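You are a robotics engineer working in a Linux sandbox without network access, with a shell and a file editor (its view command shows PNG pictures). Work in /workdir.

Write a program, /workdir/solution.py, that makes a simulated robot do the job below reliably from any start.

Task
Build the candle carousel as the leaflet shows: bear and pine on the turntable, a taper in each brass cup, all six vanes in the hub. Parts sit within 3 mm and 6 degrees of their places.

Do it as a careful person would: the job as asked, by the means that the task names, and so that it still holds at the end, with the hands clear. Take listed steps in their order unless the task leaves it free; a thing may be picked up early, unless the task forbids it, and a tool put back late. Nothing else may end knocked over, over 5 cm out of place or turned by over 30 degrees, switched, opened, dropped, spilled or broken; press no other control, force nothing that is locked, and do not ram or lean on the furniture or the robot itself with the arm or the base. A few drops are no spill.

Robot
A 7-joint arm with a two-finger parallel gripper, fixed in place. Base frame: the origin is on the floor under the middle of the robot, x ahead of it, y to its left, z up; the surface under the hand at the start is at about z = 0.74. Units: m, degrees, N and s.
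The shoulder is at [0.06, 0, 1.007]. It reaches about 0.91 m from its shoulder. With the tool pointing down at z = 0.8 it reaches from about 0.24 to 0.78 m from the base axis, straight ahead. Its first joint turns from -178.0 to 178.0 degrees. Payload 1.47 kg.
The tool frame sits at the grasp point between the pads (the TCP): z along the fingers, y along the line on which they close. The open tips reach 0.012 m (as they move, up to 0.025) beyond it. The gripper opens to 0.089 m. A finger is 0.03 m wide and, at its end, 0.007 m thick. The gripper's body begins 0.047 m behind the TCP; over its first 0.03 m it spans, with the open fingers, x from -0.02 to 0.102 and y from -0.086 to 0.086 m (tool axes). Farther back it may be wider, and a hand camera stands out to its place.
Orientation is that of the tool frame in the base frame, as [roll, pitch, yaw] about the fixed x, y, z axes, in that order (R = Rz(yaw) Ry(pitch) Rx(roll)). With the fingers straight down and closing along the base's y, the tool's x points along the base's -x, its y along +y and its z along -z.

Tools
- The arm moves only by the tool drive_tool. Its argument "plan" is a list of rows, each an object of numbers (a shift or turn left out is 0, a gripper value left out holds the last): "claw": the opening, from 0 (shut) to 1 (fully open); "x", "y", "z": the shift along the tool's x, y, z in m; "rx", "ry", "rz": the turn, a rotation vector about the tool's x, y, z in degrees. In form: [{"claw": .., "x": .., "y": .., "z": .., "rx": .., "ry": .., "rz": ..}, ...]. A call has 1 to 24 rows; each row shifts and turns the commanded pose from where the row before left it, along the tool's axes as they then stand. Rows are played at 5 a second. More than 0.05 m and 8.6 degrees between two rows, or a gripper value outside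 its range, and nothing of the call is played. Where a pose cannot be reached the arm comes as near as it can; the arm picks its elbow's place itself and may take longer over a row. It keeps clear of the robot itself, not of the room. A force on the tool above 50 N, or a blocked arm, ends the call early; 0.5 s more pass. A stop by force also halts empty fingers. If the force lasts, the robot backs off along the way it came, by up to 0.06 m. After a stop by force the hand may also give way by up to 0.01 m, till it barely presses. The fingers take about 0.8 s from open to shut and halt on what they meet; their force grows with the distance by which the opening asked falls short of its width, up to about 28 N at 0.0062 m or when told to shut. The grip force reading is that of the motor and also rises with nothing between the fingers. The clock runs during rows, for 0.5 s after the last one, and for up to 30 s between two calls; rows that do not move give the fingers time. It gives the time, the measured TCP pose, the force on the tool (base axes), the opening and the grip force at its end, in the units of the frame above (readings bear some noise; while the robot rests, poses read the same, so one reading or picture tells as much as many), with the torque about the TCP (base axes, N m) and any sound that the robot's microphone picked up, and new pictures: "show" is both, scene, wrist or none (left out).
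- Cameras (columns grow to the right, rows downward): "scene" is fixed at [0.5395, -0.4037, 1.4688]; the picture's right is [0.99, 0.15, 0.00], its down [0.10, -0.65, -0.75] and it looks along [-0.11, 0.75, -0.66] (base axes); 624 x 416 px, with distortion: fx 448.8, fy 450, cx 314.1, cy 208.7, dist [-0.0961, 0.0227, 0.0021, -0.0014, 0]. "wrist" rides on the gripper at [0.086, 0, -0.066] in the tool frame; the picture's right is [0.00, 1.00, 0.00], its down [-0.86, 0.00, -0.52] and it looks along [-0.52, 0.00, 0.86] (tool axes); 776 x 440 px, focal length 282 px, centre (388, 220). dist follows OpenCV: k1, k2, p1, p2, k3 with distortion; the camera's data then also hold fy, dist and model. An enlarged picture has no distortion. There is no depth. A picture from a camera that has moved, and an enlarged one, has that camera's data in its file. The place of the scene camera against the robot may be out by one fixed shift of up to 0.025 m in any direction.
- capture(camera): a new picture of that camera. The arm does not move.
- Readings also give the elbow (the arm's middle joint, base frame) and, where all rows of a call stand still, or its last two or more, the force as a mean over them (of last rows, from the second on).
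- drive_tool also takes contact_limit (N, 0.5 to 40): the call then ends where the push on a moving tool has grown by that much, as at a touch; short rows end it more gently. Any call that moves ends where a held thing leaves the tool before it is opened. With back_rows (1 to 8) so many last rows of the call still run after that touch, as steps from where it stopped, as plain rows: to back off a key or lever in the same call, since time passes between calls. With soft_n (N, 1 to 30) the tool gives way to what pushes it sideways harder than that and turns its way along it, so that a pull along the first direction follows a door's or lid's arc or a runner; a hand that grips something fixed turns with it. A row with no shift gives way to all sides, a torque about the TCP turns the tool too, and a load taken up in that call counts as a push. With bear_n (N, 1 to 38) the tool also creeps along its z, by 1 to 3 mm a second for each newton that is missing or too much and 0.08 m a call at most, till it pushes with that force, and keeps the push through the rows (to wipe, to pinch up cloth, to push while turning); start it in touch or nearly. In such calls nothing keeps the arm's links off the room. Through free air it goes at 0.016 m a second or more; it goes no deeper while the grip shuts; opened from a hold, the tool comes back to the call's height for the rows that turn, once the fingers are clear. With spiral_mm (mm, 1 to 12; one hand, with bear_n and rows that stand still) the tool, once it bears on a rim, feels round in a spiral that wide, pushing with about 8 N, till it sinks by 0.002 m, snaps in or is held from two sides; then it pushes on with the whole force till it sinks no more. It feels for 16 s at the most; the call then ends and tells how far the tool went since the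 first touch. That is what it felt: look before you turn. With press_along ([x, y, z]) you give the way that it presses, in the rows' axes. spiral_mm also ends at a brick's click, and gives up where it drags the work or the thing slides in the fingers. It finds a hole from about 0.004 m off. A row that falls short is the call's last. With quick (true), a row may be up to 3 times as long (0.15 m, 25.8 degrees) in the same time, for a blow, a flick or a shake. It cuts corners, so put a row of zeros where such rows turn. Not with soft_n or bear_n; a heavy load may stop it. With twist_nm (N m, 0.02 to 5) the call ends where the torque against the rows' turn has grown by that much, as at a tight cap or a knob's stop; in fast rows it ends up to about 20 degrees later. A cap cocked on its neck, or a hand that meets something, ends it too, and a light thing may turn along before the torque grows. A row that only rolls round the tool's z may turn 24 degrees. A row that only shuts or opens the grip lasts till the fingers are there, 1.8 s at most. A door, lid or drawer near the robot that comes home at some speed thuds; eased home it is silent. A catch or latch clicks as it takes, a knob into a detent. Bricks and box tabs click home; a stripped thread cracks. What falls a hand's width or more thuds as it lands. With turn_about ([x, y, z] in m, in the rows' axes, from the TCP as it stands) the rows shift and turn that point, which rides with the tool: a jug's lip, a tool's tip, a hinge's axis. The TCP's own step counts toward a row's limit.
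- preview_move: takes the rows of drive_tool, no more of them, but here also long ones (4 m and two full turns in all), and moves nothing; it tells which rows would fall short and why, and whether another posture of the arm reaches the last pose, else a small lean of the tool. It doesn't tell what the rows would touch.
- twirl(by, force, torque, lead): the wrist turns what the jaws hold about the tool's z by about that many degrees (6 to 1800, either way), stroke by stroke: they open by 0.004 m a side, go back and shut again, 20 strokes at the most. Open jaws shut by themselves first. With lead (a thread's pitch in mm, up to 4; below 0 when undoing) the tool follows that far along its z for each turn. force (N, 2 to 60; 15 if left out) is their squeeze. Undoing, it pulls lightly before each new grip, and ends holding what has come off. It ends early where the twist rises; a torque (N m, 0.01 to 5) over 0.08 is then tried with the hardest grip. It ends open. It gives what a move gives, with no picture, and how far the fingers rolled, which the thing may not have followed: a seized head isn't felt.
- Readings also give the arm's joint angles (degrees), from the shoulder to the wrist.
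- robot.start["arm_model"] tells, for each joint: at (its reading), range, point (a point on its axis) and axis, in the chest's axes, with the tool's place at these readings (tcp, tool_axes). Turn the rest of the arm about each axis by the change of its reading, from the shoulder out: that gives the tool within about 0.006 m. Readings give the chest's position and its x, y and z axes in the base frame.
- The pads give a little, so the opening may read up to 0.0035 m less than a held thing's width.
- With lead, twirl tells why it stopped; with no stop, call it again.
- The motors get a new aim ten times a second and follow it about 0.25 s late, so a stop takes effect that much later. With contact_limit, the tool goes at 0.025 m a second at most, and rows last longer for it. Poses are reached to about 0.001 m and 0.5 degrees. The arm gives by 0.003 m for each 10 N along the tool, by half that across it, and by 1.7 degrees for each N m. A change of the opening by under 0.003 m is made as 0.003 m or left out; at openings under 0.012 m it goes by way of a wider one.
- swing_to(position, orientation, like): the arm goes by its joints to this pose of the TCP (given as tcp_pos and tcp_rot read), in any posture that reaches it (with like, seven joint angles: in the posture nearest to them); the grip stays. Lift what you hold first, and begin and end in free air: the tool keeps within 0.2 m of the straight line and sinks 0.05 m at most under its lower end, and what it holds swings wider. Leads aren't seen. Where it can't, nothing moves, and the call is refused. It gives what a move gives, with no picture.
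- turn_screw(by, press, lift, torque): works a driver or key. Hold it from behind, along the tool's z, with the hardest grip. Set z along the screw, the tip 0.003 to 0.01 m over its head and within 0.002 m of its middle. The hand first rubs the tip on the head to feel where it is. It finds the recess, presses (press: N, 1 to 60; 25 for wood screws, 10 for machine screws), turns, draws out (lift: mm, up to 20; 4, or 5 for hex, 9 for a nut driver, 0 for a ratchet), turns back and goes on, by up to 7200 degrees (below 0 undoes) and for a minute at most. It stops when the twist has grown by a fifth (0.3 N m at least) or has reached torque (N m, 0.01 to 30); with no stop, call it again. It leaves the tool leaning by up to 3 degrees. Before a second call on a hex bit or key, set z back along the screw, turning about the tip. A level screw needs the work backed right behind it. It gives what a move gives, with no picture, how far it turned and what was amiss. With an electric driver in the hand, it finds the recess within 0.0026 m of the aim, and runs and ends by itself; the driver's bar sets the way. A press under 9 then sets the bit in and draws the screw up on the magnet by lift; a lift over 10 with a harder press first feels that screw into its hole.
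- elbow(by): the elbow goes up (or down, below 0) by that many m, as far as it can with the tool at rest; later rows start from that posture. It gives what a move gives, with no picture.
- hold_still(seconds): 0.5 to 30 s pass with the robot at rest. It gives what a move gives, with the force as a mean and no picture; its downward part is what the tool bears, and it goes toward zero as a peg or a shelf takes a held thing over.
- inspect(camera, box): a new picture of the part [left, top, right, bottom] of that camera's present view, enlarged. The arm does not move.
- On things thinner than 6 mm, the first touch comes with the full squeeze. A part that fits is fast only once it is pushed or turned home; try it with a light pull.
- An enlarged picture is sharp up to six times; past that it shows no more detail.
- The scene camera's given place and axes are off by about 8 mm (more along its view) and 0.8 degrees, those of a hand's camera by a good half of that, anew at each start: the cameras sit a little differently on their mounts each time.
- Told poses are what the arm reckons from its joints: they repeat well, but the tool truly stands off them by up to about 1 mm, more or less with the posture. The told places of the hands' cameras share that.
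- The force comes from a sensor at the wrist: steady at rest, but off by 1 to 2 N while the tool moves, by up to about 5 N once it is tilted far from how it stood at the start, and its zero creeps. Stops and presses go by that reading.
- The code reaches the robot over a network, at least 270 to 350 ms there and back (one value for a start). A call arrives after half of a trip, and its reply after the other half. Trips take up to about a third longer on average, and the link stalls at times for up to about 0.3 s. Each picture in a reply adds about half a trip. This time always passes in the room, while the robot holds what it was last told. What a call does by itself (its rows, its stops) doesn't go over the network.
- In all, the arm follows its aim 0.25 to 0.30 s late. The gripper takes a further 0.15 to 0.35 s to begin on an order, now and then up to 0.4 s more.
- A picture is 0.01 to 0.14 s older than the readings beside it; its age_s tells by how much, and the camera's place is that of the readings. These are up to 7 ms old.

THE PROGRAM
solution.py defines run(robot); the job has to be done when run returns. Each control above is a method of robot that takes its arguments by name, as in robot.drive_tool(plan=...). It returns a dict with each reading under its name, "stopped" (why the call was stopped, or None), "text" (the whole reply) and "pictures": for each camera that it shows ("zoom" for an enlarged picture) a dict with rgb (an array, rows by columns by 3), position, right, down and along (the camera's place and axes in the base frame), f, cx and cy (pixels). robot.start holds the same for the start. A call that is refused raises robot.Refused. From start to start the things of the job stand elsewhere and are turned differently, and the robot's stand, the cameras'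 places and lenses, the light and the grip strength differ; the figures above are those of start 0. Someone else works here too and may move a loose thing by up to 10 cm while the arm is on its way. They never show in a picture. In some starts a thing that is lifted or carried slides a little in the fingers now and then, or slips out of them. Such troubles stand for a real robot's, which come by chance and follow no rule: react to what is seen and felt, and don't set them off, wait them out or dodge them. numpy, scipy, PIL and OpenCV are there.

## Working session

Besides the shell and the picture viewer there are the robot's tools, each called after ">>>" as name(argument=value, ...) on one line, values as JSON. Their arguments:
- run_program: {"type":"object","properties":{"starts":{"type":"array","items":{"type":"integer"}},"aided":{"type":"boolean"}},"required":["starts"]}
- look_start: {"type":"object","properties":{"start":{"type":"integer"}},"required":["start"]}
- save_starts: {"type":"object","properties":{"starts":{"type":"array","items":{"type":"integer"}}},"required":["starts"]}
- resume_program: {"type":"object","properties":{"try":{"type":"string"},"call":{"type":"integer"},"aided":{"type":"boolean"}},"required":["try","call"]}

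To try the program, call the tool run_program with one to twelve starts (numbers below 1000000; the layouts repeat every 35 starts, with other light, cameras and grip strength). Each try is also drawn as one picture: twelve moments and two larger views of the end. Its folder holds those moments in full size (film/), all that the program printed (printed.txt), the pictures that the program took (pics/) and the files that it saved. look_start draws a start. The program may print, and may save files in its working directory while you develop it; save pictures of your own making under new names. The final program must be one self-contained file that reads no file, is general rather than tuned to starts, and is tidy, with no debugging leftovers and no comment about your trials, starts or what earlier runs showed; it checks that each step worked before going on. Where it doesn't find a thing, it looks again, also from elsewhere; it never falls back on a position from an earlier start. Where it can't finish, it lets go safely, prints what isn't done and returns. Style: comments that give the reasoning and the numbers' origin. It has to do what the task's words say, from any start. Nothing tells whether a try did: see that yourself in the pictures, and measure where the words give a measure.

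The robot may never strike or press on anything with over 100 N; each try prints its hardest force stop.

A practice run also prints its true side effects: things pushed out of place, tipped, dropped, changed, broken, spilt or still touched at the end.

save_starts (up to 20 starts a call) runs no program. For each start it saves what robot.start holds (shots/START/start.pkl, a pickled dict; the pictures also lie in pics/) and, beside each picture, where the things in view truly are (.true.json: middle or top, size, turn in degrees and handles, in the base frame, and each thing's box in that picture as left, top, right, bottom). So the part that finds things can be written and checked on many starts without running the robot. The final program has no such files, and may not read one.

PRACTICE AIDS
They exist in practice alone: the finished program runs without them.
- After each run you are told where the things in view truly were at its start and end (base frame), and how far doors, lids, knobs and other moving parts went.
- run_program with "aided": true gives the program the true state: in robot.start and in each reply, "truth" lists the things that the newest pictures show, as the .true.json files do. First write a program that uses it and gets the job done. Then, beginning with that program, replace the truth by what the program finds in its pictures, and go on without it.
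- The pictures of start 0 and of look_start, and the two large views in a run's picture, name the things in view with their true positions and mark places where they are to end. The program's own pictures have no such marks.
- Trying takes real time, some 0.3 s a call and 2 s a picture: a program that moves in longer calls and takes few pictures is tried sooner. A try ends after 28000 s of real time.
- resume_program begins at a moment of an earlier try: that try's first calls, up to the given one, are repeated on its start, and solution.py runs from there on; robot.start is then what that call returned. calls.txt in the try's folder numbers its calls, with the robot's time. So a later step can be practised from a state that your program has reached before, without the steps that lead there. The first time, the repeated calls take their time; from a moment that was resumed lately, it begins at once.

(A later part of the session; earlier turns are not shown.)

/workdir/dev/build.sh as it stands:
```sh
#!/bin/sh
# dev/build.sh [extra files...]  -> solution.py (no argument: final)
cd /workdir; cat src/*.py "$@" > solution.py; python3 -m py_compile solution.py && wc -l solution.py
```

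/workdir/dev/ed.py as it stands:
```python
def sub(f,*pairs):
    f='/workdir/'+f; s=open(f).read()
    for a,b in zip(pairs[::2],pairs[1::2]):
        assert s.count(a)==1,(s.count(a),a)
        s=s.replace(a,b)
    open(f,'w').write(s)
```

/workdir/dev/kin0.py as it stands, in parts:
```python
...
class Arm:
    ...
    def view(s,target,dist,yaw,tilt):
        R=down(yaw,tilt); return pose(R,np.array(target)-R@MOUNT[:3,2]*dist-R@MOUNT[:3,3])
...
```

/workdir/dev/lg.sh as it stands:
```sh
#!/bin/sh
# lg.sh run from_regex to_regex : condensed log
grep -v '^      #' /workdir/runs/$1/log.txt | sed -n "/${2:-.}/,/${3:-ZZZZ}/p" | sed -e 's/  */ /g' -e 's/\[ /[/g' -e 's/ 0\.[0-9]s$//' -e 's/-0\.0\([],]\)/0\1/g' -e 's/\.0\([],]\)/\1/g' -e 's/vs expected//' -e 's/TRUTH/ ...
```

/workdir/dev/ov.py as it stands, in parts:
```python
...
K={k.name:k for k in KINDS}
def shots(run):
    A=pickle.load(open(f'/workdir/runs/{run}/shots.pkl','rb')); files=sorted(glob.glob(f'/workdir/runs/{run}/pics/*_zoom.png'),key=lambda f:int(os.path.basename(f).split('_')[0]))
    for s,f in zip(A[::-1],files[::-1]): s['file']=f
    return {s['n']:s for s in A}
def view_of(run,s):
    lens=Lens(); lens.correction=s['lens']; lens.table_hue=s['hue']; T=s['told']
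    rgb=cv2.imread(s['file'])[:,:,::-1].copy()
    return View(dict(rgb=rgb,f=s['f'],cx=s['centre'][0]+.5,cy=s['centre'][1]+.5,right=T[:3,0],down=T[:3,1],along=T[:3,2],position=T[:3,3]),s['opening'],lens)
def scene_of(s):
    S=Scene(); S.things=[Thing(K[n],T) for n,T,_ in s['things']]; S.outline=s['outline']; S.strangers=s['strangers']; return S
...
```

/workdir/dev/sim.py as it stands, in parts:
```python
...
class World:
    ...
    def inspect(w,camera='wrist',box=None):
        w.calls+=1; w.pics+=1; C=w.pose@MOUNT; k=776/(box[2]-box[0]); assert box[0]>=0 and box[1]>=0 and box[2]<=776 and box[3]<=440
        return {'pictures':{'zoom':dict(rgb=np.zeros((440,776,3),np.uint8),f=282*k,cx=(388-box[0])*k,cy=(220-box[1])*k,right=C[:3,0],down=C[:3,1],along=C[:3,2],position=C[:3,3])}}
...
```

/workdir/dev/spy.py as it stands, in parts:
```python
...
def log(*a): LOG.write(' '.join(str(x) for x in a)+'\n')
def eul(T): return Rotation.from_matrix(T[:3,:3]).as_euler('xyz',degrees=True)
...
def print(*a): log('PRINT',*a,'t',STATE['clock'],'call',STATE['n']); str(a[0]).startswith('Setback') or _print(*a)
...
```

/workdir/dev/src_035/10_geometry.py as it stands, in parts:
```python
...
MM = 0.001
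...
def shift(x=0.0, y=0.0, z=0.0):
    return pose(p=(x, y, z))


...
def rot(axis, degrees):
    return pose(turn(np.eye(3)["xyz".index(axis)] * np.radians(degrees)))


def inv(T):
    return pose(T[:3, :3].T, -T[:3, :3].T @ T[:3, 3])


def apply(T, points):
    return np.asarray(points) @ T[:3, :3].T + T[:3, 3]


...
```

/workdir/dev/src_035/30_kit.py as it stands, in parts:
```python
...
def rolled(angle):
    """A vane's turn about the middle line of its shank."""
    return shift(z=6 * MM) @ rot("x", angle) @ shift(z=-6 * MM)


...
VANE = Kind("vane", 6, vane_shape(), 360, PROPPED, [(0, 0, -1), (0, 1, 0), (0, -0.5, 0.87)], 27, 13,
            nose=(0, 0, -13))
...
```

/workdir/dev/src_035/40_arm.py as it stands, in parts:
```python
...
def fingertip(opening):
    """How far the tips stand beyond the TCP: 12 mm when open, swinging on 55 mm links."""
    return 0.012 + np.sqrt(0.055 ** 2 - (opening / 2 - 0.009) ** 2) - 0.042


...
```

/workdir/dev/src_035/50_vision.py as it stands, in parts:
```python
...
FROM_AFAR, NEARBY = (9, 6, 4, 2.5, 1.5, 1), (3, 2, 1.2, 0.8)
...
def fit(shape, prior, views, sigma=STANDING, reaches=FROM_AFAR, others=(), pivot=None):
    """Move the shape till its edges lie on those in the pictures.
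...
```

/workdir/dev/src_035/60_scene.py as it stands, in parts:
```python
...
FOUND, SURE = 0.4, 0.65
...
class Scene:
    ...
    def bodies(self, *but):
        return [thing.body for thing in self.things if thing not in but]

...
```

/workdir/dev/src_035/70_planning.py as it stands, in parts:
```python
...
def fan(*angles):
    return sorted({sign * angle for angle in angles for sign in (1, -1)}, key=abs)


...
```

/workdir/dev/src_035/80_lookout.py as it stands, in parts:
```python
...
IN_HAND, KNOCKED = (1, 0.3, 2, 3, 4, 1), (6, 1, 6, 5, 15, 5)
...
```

View /workdir/runs/035_start471/film.png

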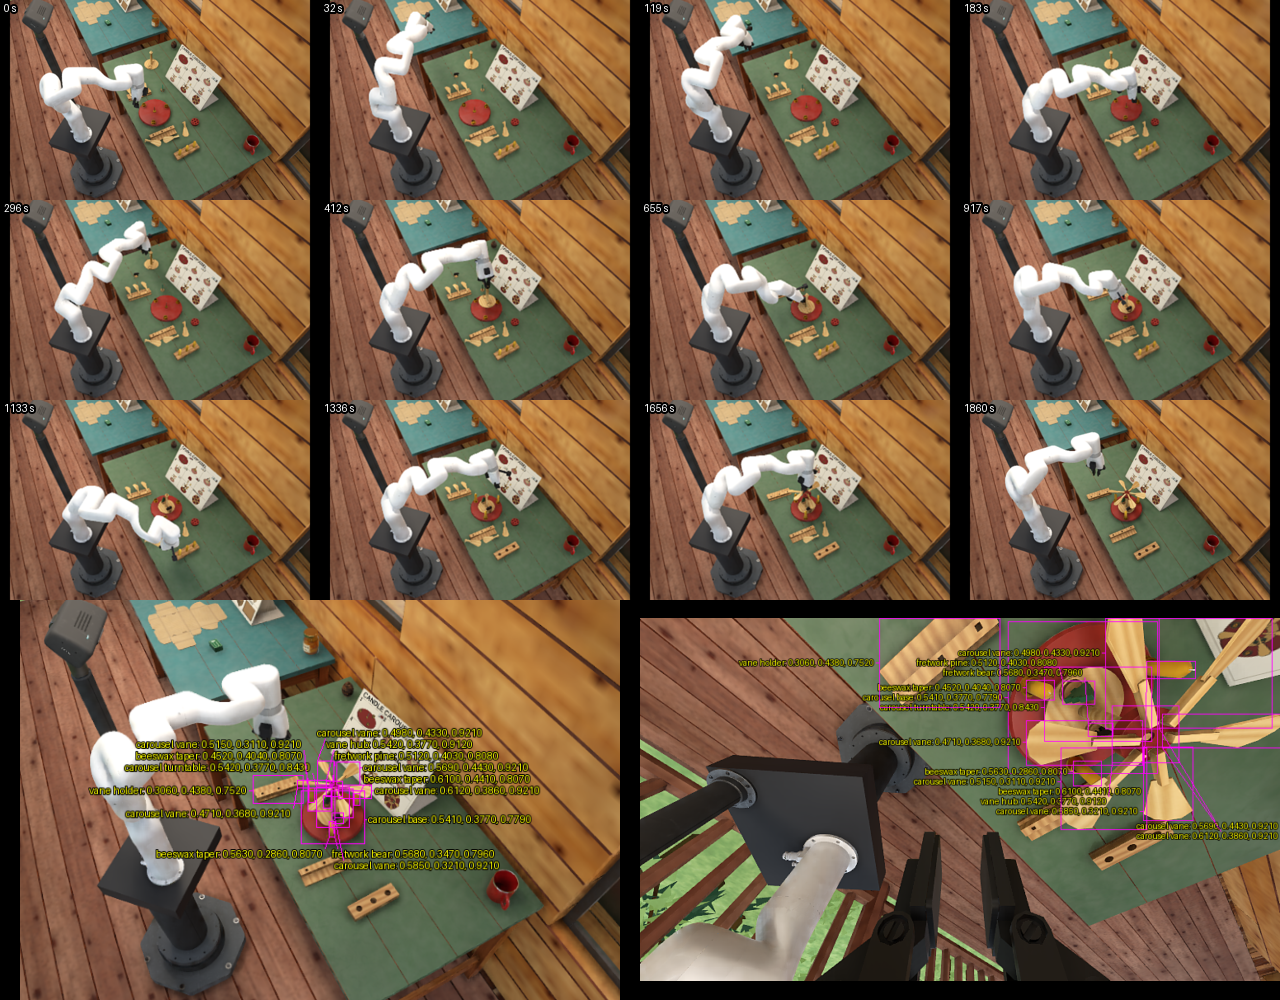

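```bash
cd /workdir && grep -n "FOUND\b.*=\|^SURE\|SURE,\|^GLIMPSE" src/*.py | head; cat dev/u4.py; dev/lg.sh 035_start467 95 260 2>&1 | cut -c1-150 | grep "hold\|lowered\|PRINT\|STEP\|plan" | grep -v "vane holder" | head -50;  dev/lg.sh 035_start466 2>&1 | cut -c1-150 | grep "hold [a-z]* s\|lowered" | grep -B3 -A1 "short \[[^]]* \(1[0-9]\|[6-9]\)\.[0-9]*\]" | head -30
```

```text
src/60_scene.py:9:FOUND, SURE = 0.4, 0.65
src/60_scene.py:11:GLIMPSE = 0.35
src/60_scene.py:439:        least = FOUND + 0.12 * (kind is VANE or effort != USUAL)
# replay check_hold variants over logged pictures; prints segments in which they differ
from ov import *
import types
def check(self, view, V):
    part, tool, others = self.load, view.tool, self.others
    shape, expected = part.kind.shape, tool @ self.expected_hold
    tips = tool @ shift(z=fingertip(self.opening) - 5 * MM)
    plumb = tips @ rot("y", np.degrees(np.arctan2(-tool[2, 0], -tool[2, 2])))
    F=lambda T: fit(shape, T, [view], IN_HAND, FROM_AFAR[1:], others, plumb)
    key=self.expected_hold.tobytes()
    if key not in self.cache:
        fits = [F(expected @ rolled(roll)) for roll in (fan(0, 8) if part.kind is VANE else [0])]
        self.cache[key]=(max(fits, key=lambda other: merit(other) + 0.04 * (other is fits[0])),F(shift(z=-4 * MM) @ expected))
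    found,slid=self.cache[key]; tag=''
    if found.seen < 0.08: found = Fit(expected, 1.0, 0.0)
    if V==0:
        if merit(slid) > found.support + 0.1: found, self.expected_hold,tag = slid, inv(tool) @ slid.pose,'S'
    else:
        if found.seen and slid.support*min(slid.seen/found.seen,1) > max(found.support, FOUND) + 0.1: found, self.expected_hold,tag = slid, inv(tool) @ slid.pose,'S'
    if found.support < FOUND:
        knocked = max((fit(shape, tips @ rot("y", pivoted) @ inv(tips) @ expected, [view], KNOCKED, FROM_AFAR, others, plumb) for pivoted in fan(0, 12, 24)), key=merit)
        if knocked.support > found.support + 0.2: found, self.expected_hold,tag = knocked, inv(tool) @ knocked.pose,'K'
    if V==2 and not tag and found.support>SURE and gap(found.pose,expected)[0]>2.5*MM: self.expected_hold,tag=inv(tool)@found.pose,'T'
    return found,tag
out=[]
for d in sorted(sum((glob.glob(f'/workdir/runs/{b}') for b in sys.argv[2:]),[])):
    run=d.split('/')[-1]; A=shots(run); segs=[]; prev=None
    for n in sorted(A):
        s=A[n]
        if s['load']:
            if not (prev and prev['load']): segs.append([])
            segs[-1].append(s)
        prev=s
    for seg in segs:
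        kind=K[seg[0]['load'][0]]; H=[types.SimpleNamespace(load=Thing(kind,np.eye(4)),expected_hold=seg[0]['load'][2]) for V in range(3)]; rows=[]
        for s in seg[:9]:
            v=view_of(run,s); others=scene_of(s).bodies(); cache={}; row=[]
            tr=[t for t in s['truth'] if kind.name in t['name'] and 'holder' not in t['name'] and (kind is not VANE or 'hub' not in t['name'])]
            for V,h in enumerate(H):
                h.others,h.opening,h.cache=others,s['opening'],cache; f,tag=check(h,v,V)
                c=apply(f.pose,kind.shape.centre if kind is not TAPER else (0,0,.0425))
                e=min((c-t['centre'] for t in tr),key=np.linalg.norm) if tr else None
                row.append((f.support,f.seen,tag,inv(v.tool)@f.pose,e))
            rows.append((s['n'],row))
        out.append((run,kind.name,rows))
    pickle.dump(out,open(sys.argv[1],'wb'))
STEP turntable t 108.7 call 44
 plan turntable cost 0.0 1.8s grasp [0,0,161.4] [180,0,-60] w10.0 seat [485.7,337.4,767] [0,-0.1,-51.6]
 plan turntable cost 0.0 0.4s grasp [0,0,161.4] [180,0,-60] w10.0 seat [485.7,337.4,767] [0,-0.1,-51.6]
 hold turntable s0.81 seen0.81  [0,0,0.4] [0,0.1,0.1] 
 plan turntable cost 0.0 0.0s grasp [0,0,162] [180,0.1,-60] w10.0 seat [485.7,337.4,767] [0,-0.1,-51.6]
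 hold turntable s0.68 seen0.82  [-0.1,0,0.4] [0.1,0.3,0] 
 hold turntable s0.69 seen0.81  [-0.1,0,0.4] [0.1,0.3,0] 
 hold turntable s0.70 seen0.81  [-0.1,0,0.5] [0.1,0.3,0] 
 lowered: touched True short [0.5 0.9 3.1]
STEP bear t 166.8 call 77
 plan bear cost 10.0 13.4s grasp [-12.6,0,51.1] [180,-50,0] w8.0 seat [462,368.1,772.7] [-0.1,0,38.4]
 plan bear cost 10.1 9.8s grasp [-12.6,0,51.1] [180,-50,0] w8.0 seat [462,368.1,772.7] [-0.1,0,38.4]
PRINT Setback: the bear slipped out of the fingers. t 217.2 call 93
STEP bear t 268.4 call 122
 plan bear cost 10.3 9.0s grasp [-12.6,0,51.1] [180,-50,0] w8.0 seat [462,368.2,772.8] [-0.1,0,37.8]
 plan bear cost 10.2 9.6s grasp [-12.6,0,51.1] [180,-50,0] w8.0 seat [462,368.2,772.8] [-0.1,0,37.8]
 hold bear s0.00 seen0.00  [0,0,0] [0,0,0] 
 plan bear cost 1.7 0.1s grasp [-12.5,0,50.9] [180,-50,0] w8.0 seat [462,368.2,772.8] [-0.1,0,37.8]
 hold bear s0.00 seen0.00  [0,0,0] [0,0,0] 
 hold bear s0.00 seen0.00  [0,0,0] [0,0,0] 
 hold bear s0.00 seen0.00  [0,0,0] [0,0,0] 
 hold bear s0.00 seen0.00  [0,0,0] [0,0,0] 
 lowered: touched True short [0.1 -0.3 6.3]
 hold bear s0.00 seen0.00  [0,0,0] [0,0,0] 
 lowered: touched True short [0.6 0.4 7.1]
 hold bear s0.00 seen0.00  [0,0,0] [0,0,0] 
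 lowered: touched True short [0.6 0.6 7. ]
 hold bear s0.00 seen0.00  [0,0,0] [0,0,0] 
 lowered: touched True short [0.7 0.9 7.4]
 hold bear s0.00 seen0.00  [0,0,0] [0,0,0] 
 lowered: touched True short [1. 0.7 6.8]
 hold bear s0.00 seen0.00  [0,0,0] [0,0,0] 
 lowered: touched True short [-0.1 0. 10.4]
 hold bear s0.00 seen0.00  [0,0,0] [0,0,0] 
 lowered: touched True short [-0.5 0.5 7.3]
 hold bear s0.00 seen0.00  [0,0,0] [0,0,0] 
 lowered: touched True short [-0.4 0.3 7.3]
 hold bear s0.00 seen0.00  [0,0,0] [0,0,0] 
PRINT Setback: the bear does not go into its seat. t 407.1 call 201
 plan bear cost 14.8 3.3s grasp [-12.5,0,50.9] [180,-50,0] w8.0 TABLE [112.8,499.9,742] [0,9,0]
STEP bear t 482.1 call 237
 plan bear cost 5.3 3.1s grasp [10.8,0,40.4] [-180,-60,-180] w8.0 seat [509.3,304.9,773.2] [0,0,-144.1]
 plan bear cost 5.3 3.2s grasp [10.8,0,40.4] [-180,-60,-180] w8.0 seat [509.3,304.9,773.2] [0,0,-144.1]
 hold bear s0.00 seen0.00  [0,0,0] [0,0,0] 
 plan bear cost 0.6 0.1s grasp [10.9,0,40.5] [-180,-60,-180] w8.0 seat [509.3,304.9,773.2] [0,0,-144.1]
 hold bear s0.00 seen0.00  [0,0,0] [0,0,0] 
 hold bear s0.00 seen0.00  [0,0,0] [0,0,0] 
 hold bear s0.00 seen0.00  [0,0,0] [0,0,0] 
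 hold bear s0.00 seen0.00  [0,0,0] [0,0,0] 
 hold bear s0.00 seen0.00  [0,0,0] [0,0,0] 
 hold pine s0.53 seen0.30  [1.3,0.4,0.4] [1.3,-2.5,-1.1] 
 hold pine s0.51 seen0.29  [1.4,0.3,0.4] [1,-2.8,-0.9] 
 hold pine s0.53 seen0.31  [-0.2,0.2,0.1] [0.6,0.6,-0.5] 
 lowered: touched True short [0.7 0.4 9.1]
 hold pine s0.46 seen0.29  [0.7,0.2,0.1] [0.7,-1.7,-0.7] 
 lowered: touched True short [0.8 0.2 8.7]
 hold pine s0.52 seen0.31  [0,0.2,0] [0.7,-0.2,-0.6] 
 lowered: touched True short [1.1 -0.2 8.3]
 hold pine s0.55 seen0.28  [0.4,0.2,-0.1] [0.7,-1.2,-0.7] 
 lowered: touched True short [0.9 -0.1 9.4]
 hold pine s0.60 seen0.28  [0.3,0.2,-0.1] [0.7,-1.2,-0.7] 
 lowered: touched True short [1.2 0.5 8.7]
 hold pine s0.60 seen0.28  [0.3,0.2,-0.1] [0.7,-1.3,-0.6] 
```

```bash
cd /workdir && cat > dev/u5.py <<'EOF'
# replay of the knocked fit with coarse and fine starts, wherever the plain fit is poor
from ov import *
for d in sorted(sum((glob.glob(f'/workdir/runs/{b}') for b in sys.argv[1:]),[])):
    run=d.split('/')[-1]; A=shots(run)
    low={int(m) for m in __import__('re').findall(r'#(\d+) inspect.*\n    hold \w+ s0\.[0-4]\d seen(?!0\.0[0-7])',open(d+'/log.txt').read())}
    for n in sorted(low&set(A)):
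        s=A[n]; view=view_of(run,s); others=scene_of(s).bodies(); kind=K[s['load'][0]]; shape=kind.shape; tool=view.tool; expected=tool@s['load'][2]
        tips = tool @ shift(z=fingertip(s['opening']) - 5 * MM); plumb = tips @ rot("y", np.degrees(np.arctan2(-tool[2, 0], -tool[2, 2])))
        found=max((fit(shape, expected@rolled(r), [view], IN_HAND, FROM_AFAR[1:], others, plumb) for r in (fan(0,8) if kind is VANE else [0])),key=merit)
        if found.support>=FOUND or found.seen<0.08: continue
        R={p:fit(shape, tips @ rot("y", p) @ inv(tips) @ expected, [view], KNOCKED, FROM_AFAR, others, plumb) for p in fan(0,4,8,12,18,24)}
        a=max((R[p] for p in fan(0,12,24)),key=merit); b=max(R.values(),key=merit)
        f=lambda F:f"{F.support:.2f}/{F.seen:.2f} {eul(inv(expected)@F.pose)} {np.linalg.norm(apply(F.pose,kind.nose)-apply(found.pose,kind.nose))*1e3:.1f}mm"
        print(run[:3],run[9:],n,kind.name,f"{found.support:.2f}/{found.seen:.2f}",'| coarse',f(a),'TAKEN'*bool(a.support>found.support+.2),'| fine',f(b),'TAKEN'*bool(b.support>found.support+.2),flush=True)
EOF
OMP_NUM_THREADS=1 dev/py u5.py '035_*' '032_*' '030_*' '029_*' > /tmp/u5.txt 2>&1; wc -l /tmp/u5.txt; grep TAKEN /tmp/u5.txt | cut -c1-170 | head -40; grep -v TAKEN /tmp/u5.txt | awk '{print $4}' | sort | uniq -c
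```

```text
50 /tmp/u5.txt
035 471 161 turntable 0.31/0.78 | coarse 0.36/0.79 [-0.3  5.6  0.1] 8.4mm  | fine 0.66/0.77 [-0.1  7.3 -1. ] 11.6mm TAKEN
035 471 162 turntable 0.27/0.78 | coarse 0.32/0.81 [-0.1 10.4  0.4] 22.4mm  | fine 0.68/0.79 [-0.1  7.3 -0.9] 13.9mm TAKEN
035 471 164 turntable 0.30/0.78 | coarse 0.38/0.79 [-0.2  4.3 -0.6] 7.4mm  | fine 0.69/0.80 [-0.1  7.3 -0.8] 13.1mm TAKEN
035 471 169 turntable 0.32/0.78 | coarse 0.36/0.81 [ 0.1  3.8 -0.1] 7.8mm  | fine 0.73/0.80 [ 0.1  7.3 -0.8] 14.6mm TAKEN
035 471 173 turntable 0.32/0.79 | coarse 0.38/0.79 [-0.1  4.   0.3] 5.3mm  | fine 0.72/0.80 [ 0.3  7.2 -0.9] 11.9mm TAKEN
035 471 180 turntable 0.33/0.78 | coarse 0.40/0.80 [ 0.   3.7 -0. ] 7.3mm  | fine 0.73/0.79 [ 0.3  7.1 -0.9] 13.8mm TAKEN
035 471 184 turntable 0.30/0.78 | coarse 0.37/0.78 [ 0.3  4.2 -0.9] 7.9mm  | fine 0.73/0.79 [ 0.4  7.1 -0.8] 13.4mm TAKEN
035 471 191 turntable 0.32/0.78 | coarse 0.38/0.79 [ 0.2  4.1 -0.3] 6.0mm  | fine 0.73/0.79 [ 0.4  7.  -0.6] 12.0mm TAKEN
035 471 196 turntable 0.33/0.78 | coarse 0.36/0.77 [0.2 3.5 0.7] 5.4mm  | fine 0.73/0.78 [ 0.4  6.8 -0.6] 12.1mm TAKEN
035 471 203 turntable 0.32/0.78 | coarse 0.40/0.79 [0.3 4.2 0.5] 7.7mm  | fine 0.71/0.79 [ 0.4  6.7 -0.5] 11.5mm TAKEN
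035 471 334 bear 0.30/0.12 | coarse 0.43/0.15 [ 0.1 23.9 -0.1] 11.2mm  | fine 0.51/0.15 [ 0.2  7.6 -0. ] 6.3mm TAKEN
      5 bear
     33 taper
      1 vane
```

```bash
cd /workdir && dev/py - <<'EOF'
from ed import sub
sub('src/80_lookout.py','''            knocked = max((fit(shape, tips @ rot("y", pivoted) @ inv(tips) @ expected, [view], KNOCKED,
                               FROM_AFAR, others, plumb) for pivoted in fan(0, 12, 24)), key=merit)
''','''            # It may have pivoted between the pads; 2 degrees move the turntable's disc by 5 mm.
            pivoted = (tips @ rot("y", angle) @ inv(tips) @ expected for angle in fan(0, 4, 8, 12, 18, 24))
            knocked = max((fit(shape, T, [view], KNOCKED, FROM_AFAR, others, plumb) for T in pivoted),
                          key=merit)
''')
EOF
awk 'length>110 {print FILENAME": "FNR}' src/*.py; dev/lg.sh 035_start471 2>&1 | cut -c1-150 | grep "hold bear\|hold pine\|lowered\|PRINT\|STEP \(bear\|pine\|taper\)\|plan \(bear\|pine\)\|refit turntable.*misfit" | sed -n 14,75p; dev/lg.sh 035_start464 2>&1 | cut -c1-150 | grep -B14 -A6 "seat of the taper"
```

```text
STEP bear t 541.1 call 275
 plan bear cost 9.3 13.3s grasp [-16.9,0,39.8] [180,-40,0] w8.0 seat [516.5,408.4,774] [0,0.1,39.1]
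 plan bear cost 9.3 10.0s grasp [-16.9,0,39.8] [180,-40,0] w8.0 seat [516.5,408.4,774] [0,0.1,39.1]
 hold bear s0.86 seen0.12  [0.1,0,-0.1] [0.1,-0.2,0.1] 
 plan bear cost 4.2 0.1s grasp [-16.3,0,40.3] [179.8,-40.2,0.1] w8.1 seat [516.5,408.4,774] [0,0.1,39.1]
 hold bear s0.40 seen0.13  [-0.2,0.1,0] [0.1,0,0.2] 
 refit turntable s0.67 seen0.6/1 moved [0.2 0.1 0.1] 0.4deg misfit 0.4mm 0.1deg
 hold bear s0.62 seen0.12  [0,0.1,0.1] [0.2,-0.3,0.2] 
 refit turntable s0.78 seen0.6/1 moved [-0. 0.1 -0.1] 0.5deg misfit 0.4mm 0.1deg
 hold bear s0.42 seen0.13  [-1.3,0.1,0.3] [0.6,3.4,0.3] 
 refit turntable s0.73 seen1.1/2 moved [0.1 0.3 0.1] 0.2deg misfit 0.7mm 0.1deg
 lowered: touched True short [-0.4 -0. 6.1]
 hold bear s0.37 seen0.13  [-1.5,0.3,0.4] [1.2,4,0.8] 
 refit turntable s0.67 seen0.6/1 moved [0.1 -0.4 0. ] 0.8deg misfit 0.5mm 0.1deg
 lowered: touched True short [-0.6 0.6 5.7]
 hold bear s0.33 seen0.14  [-1.5,0.2,0.5] [0.8,4.4,0.5] 
 refit turntable s0.71 seen0.6/1 moved [0.2 -0.2 -0. ] 0.2deg misfit 0.7mm 0.0deg
 lowered: touched True short [-0. 0.3 5.6]
 hold bear s0.42 seen0.14  [-2.5,0.2,0.7] [0.8,6.8,0.5] 
 refit turntable s0.69 seen0.6/1 moved [-0.1 0.1 0. ] 1.3deg misfit 0.6mm 0.0deg
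 lowered: touched True short [-0.8 0.1 6.8]
 hold bear s0.31 seen0.14  [-1.5,0.2,0.4] [0.7,4.1,0.4] 
 refit turntable s0.75 seen0.6/1 moved [0.3 -0.2 0.1] 6.0deg misfit 0.9mm 0.2deg
 lowered: touched True short [-0.2 -0.3 5.6]
 hold bear s0.30 seen0.12  [-2.3,0.2,0.6] [0.7,6.3,0.5] 
 refit turntable s0.66 seen0.6/1 moved [-0.1 0.1 -0.1] 0.3deg misfit 0.8mm 0.1deg
 lowered: touched True short [-1.3 -0.5 7.3]
 hold bear s0.37 seen0.13  [-1.9,0.3,0.5] [1,5.1,0.6] 
 refit turntable s0.78 seen0.6/1 moved [0.2 0. 0.2] 4.7deg misfit 1.0mm 0.1deg
 lowered: touched True short [0.1 -0.7 7.8]
 hold bear s0.59 seen0.16  [-16,0.2,7.5] [0.6,31.9,0.3] SLID 
 refit turntable s0.66 seen0.6/1 moved [-0.2 -0.2 -0.2] 1.8deg misfit 0.8mm 0.0deg
PRINT Setback: the seat of the bear has moved. t 677.9 call 349
 plan bear cost 13.2 2.9s grasp [-1.5,0.3,50] [179.5,-8.1,0] w8.1 TABLE [138.2,536.9,740] [0,0,60]
 refit turntable s0.70 seen2.6/3 moved [-0.4 -0.1 -0. ] 0.8deg misfit 0.4mm 0.1deg
STEP bear t 751.7 call 384
 plan bear cost 14.3 10.1s grasp [-13.9,0,44.9] [180,-45,0] w8.0 TABLE [336.8,322,740] [0,0,-30]
 plan bear cost 14.3 6.7s grasp [-13.9,0,44.9] [180,-45,0] w8.0 TABLE [336.8,322,740] [0,0,-30]
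 hold bear s0.20 seen0.09  [0,0,0] [0,0,0] 
 plan bear cost 14.2 3.0s grasp [-13.4,0,45.2] [180,-45,0] w8.1 TABLE [343.2,318.3,740] [0,0,150]
STEP bear t 831.2 call 406
 plan bear cost 6.4 5.8s grasp [16.5,0,45.1] [180,30,0] w8.0 seat [570.5,351.4,774.1] [-0.1,0,-132.3]
 plan bear cost 6.4 5.5s grasp [16.5,0,45.1] [180,30,0] w8.0 seat [570.5,351.4,774.1] [-0.1,0,-132.3]
 hold bear s0.68 seen0.18  [0.1,0,0] [-0.1,-0.3,0] 
 plan bear cost 4.4 0.1s grasp [16.2,0,45.2] [-179.9,29.7,0] w8.1 seat [570.5,351.4,774.1] [-0.1,0,-132.3]
 hold bear s0.66 seen0.17  [0.2,-0.1,0] [-0.2,-1.1,0.1] 
 refit turntable s0.55 seen0.9/1 moved [-0. 0.2 -0.2] 1.1deg misfit 0.3mm 0.2deg
 hold bear s0.69 seen0.17  [0.3,-0.1,0.1] [-0.2,-1.2,0.1] 
 refit turntable s0.57 seen0.9/1 moved [0. -0. -0.] 0.0deg misfit 0.3mm 0.2deg
 hold bear s0.71 seen0.16  [-0.5,0,-0.5] [0.1,0.1,-0.1] 
 refit turntable s0.61 seen1.9/2 moved [0.1 -0.1 -0. ] 0.0deg misfit 0.4mm 0.1deg 1.4s
 hold bear s0.71 seen0.17  [-0.4,0,-0.5] [-0.1,-0.1,0.1] 
 refit turntable s0.63 seen2.8/3 moved [-0. -0.3 0.1] 0.5deg misfit 0.5mm 0.2deg 1.7s
 hold bear s0.72 seen0.17  [-0.2,0,-0.3] [-0.1,-0.3,0.1] 
 refit turntable s0.66 seen3.5/4 moved [-0. -0.1 -0. ] 0.5deg misfit 0.6mm 0.2deg
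 lowered: touched False short [-0. -0.3 1.6]
 refit turntable s0.77 seen0.7/1 moved [-0.3 0.5 0.1] 1.0deg misfit 0.2mm 0.2deg
 refit turntable s0.73 seen1.2/2 moved [0. -0.1 -0. ] 0.2deg misfit 0.2mm 0.1deg
STEP pine t 927.3 call 456
 plan pine cost 16.0 10.6s grasp [0,0,53.8] [-180,0,-180] w8.0 TABLE [460,200.1,740] [0,0,150]
 plan pine cost 16.0 7.7s grasp [0,0,53.8] [-180,0,-180] w8.0 TABLE [460,200.1,740] [0,0,150]
 hold pine s0.73 seen0.28  [0.3,-0.2,1.4] [-0.7,0.6,0] 
 refit turntable s0.75 seen0.7/1 moved [0. -0.1 0. ] 0.2deg misfit 0.2mm 0.1deg
 hold taper s0.43 seen0.86  [-0.1,0.2,0] [0.3,-0.1,0.1] 
 refit base s0.82 seen0.8/1 moved [-0. -0.1 -0.1] 0.0deg
 hold taper s0.45 seen0.87  [-0.1,0.2,0.1] [0.3,0.1,0.1] 
 refit base s0.81 seen1.5/2 moved [0. 0.1 -0.1] 0.0deg
 hold taper s0.42 seen0.88  [-0.1,0.2,0.1] [0.4,0,0.1] 
 refit base s0.81 seen2.2/3 moved [-0. -0.1 -0.1] 0.0deg
 hold taper s0.40 seen0.87  [-1.2,0.1,1] [0.3,3.8,0.1] 
 refit base s0.79 seen2.7/4 moved [0.1 0. 0. ] 0.0deg
 insert
 settled [0.1 0.2 0.6] 0.0deg
 lowered: touched True short [0.3 -0. 16. ]
 hold taper s0.52 seen0.87  [1.7,0.6,3.5] [1.1,-8.3,-0.7] SLID 
 refit base s0.76 seen0.6/1 moved [0.3 -0. 0.2] 0.1deg
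PRINT Setback: the seat of the taper has moved. t 579.7 call 304
 plan taper cost 8.3 1.5s grasp [-6.9,-1.8,77] [179.2,-23.3,19.4] w17.5 TABLE [79.9,500,740] [0,0,-150]
 put_down
SURVEY t 607.4
 refit base s0.51 seen3.0/10 moved [0. -0. 0.] 0.1deg 2.2s
 AUDIT
 refit base s0.64 seen2.3/3 moved [0.5 -0.1 -0.1] 0.1deg 1.5s
```

```bash
cd /workdir && dev/build.sh && grep -c "log(\|Spy\|pickle\|open(" solution.py; tail -5 solution.py; rm -rf dev/src_036; cp -r src dev/src_036; md5sum solution.py; python3 - <<'EOF'
import ast,re
src=open('/workdir/solution.py').read(); t=ast.parse(src)
names=[n.name for n in ast.walk(t) if isinstance(n,(ast.FunctionDef,ast.ClassDef))]+[x.id for n in t.body if isinstance(n,ast.Assign) for tg in n.targets for x in ast.walk(tg) if isinstance(x,ast.Name)]
print('unused:',[n for n in set(names) if len(re.findall(r'\b'+n+r'\b',src))<2 and not n.startswith('__')])
EOF
```

```text
2944 solution.py
3

def run(robot):
    builder = Builder(robot)
    builder.build()
    builder.finish()
3638ecd1b042d368ab64c3c0c598d192  solution.py
unused: []
```

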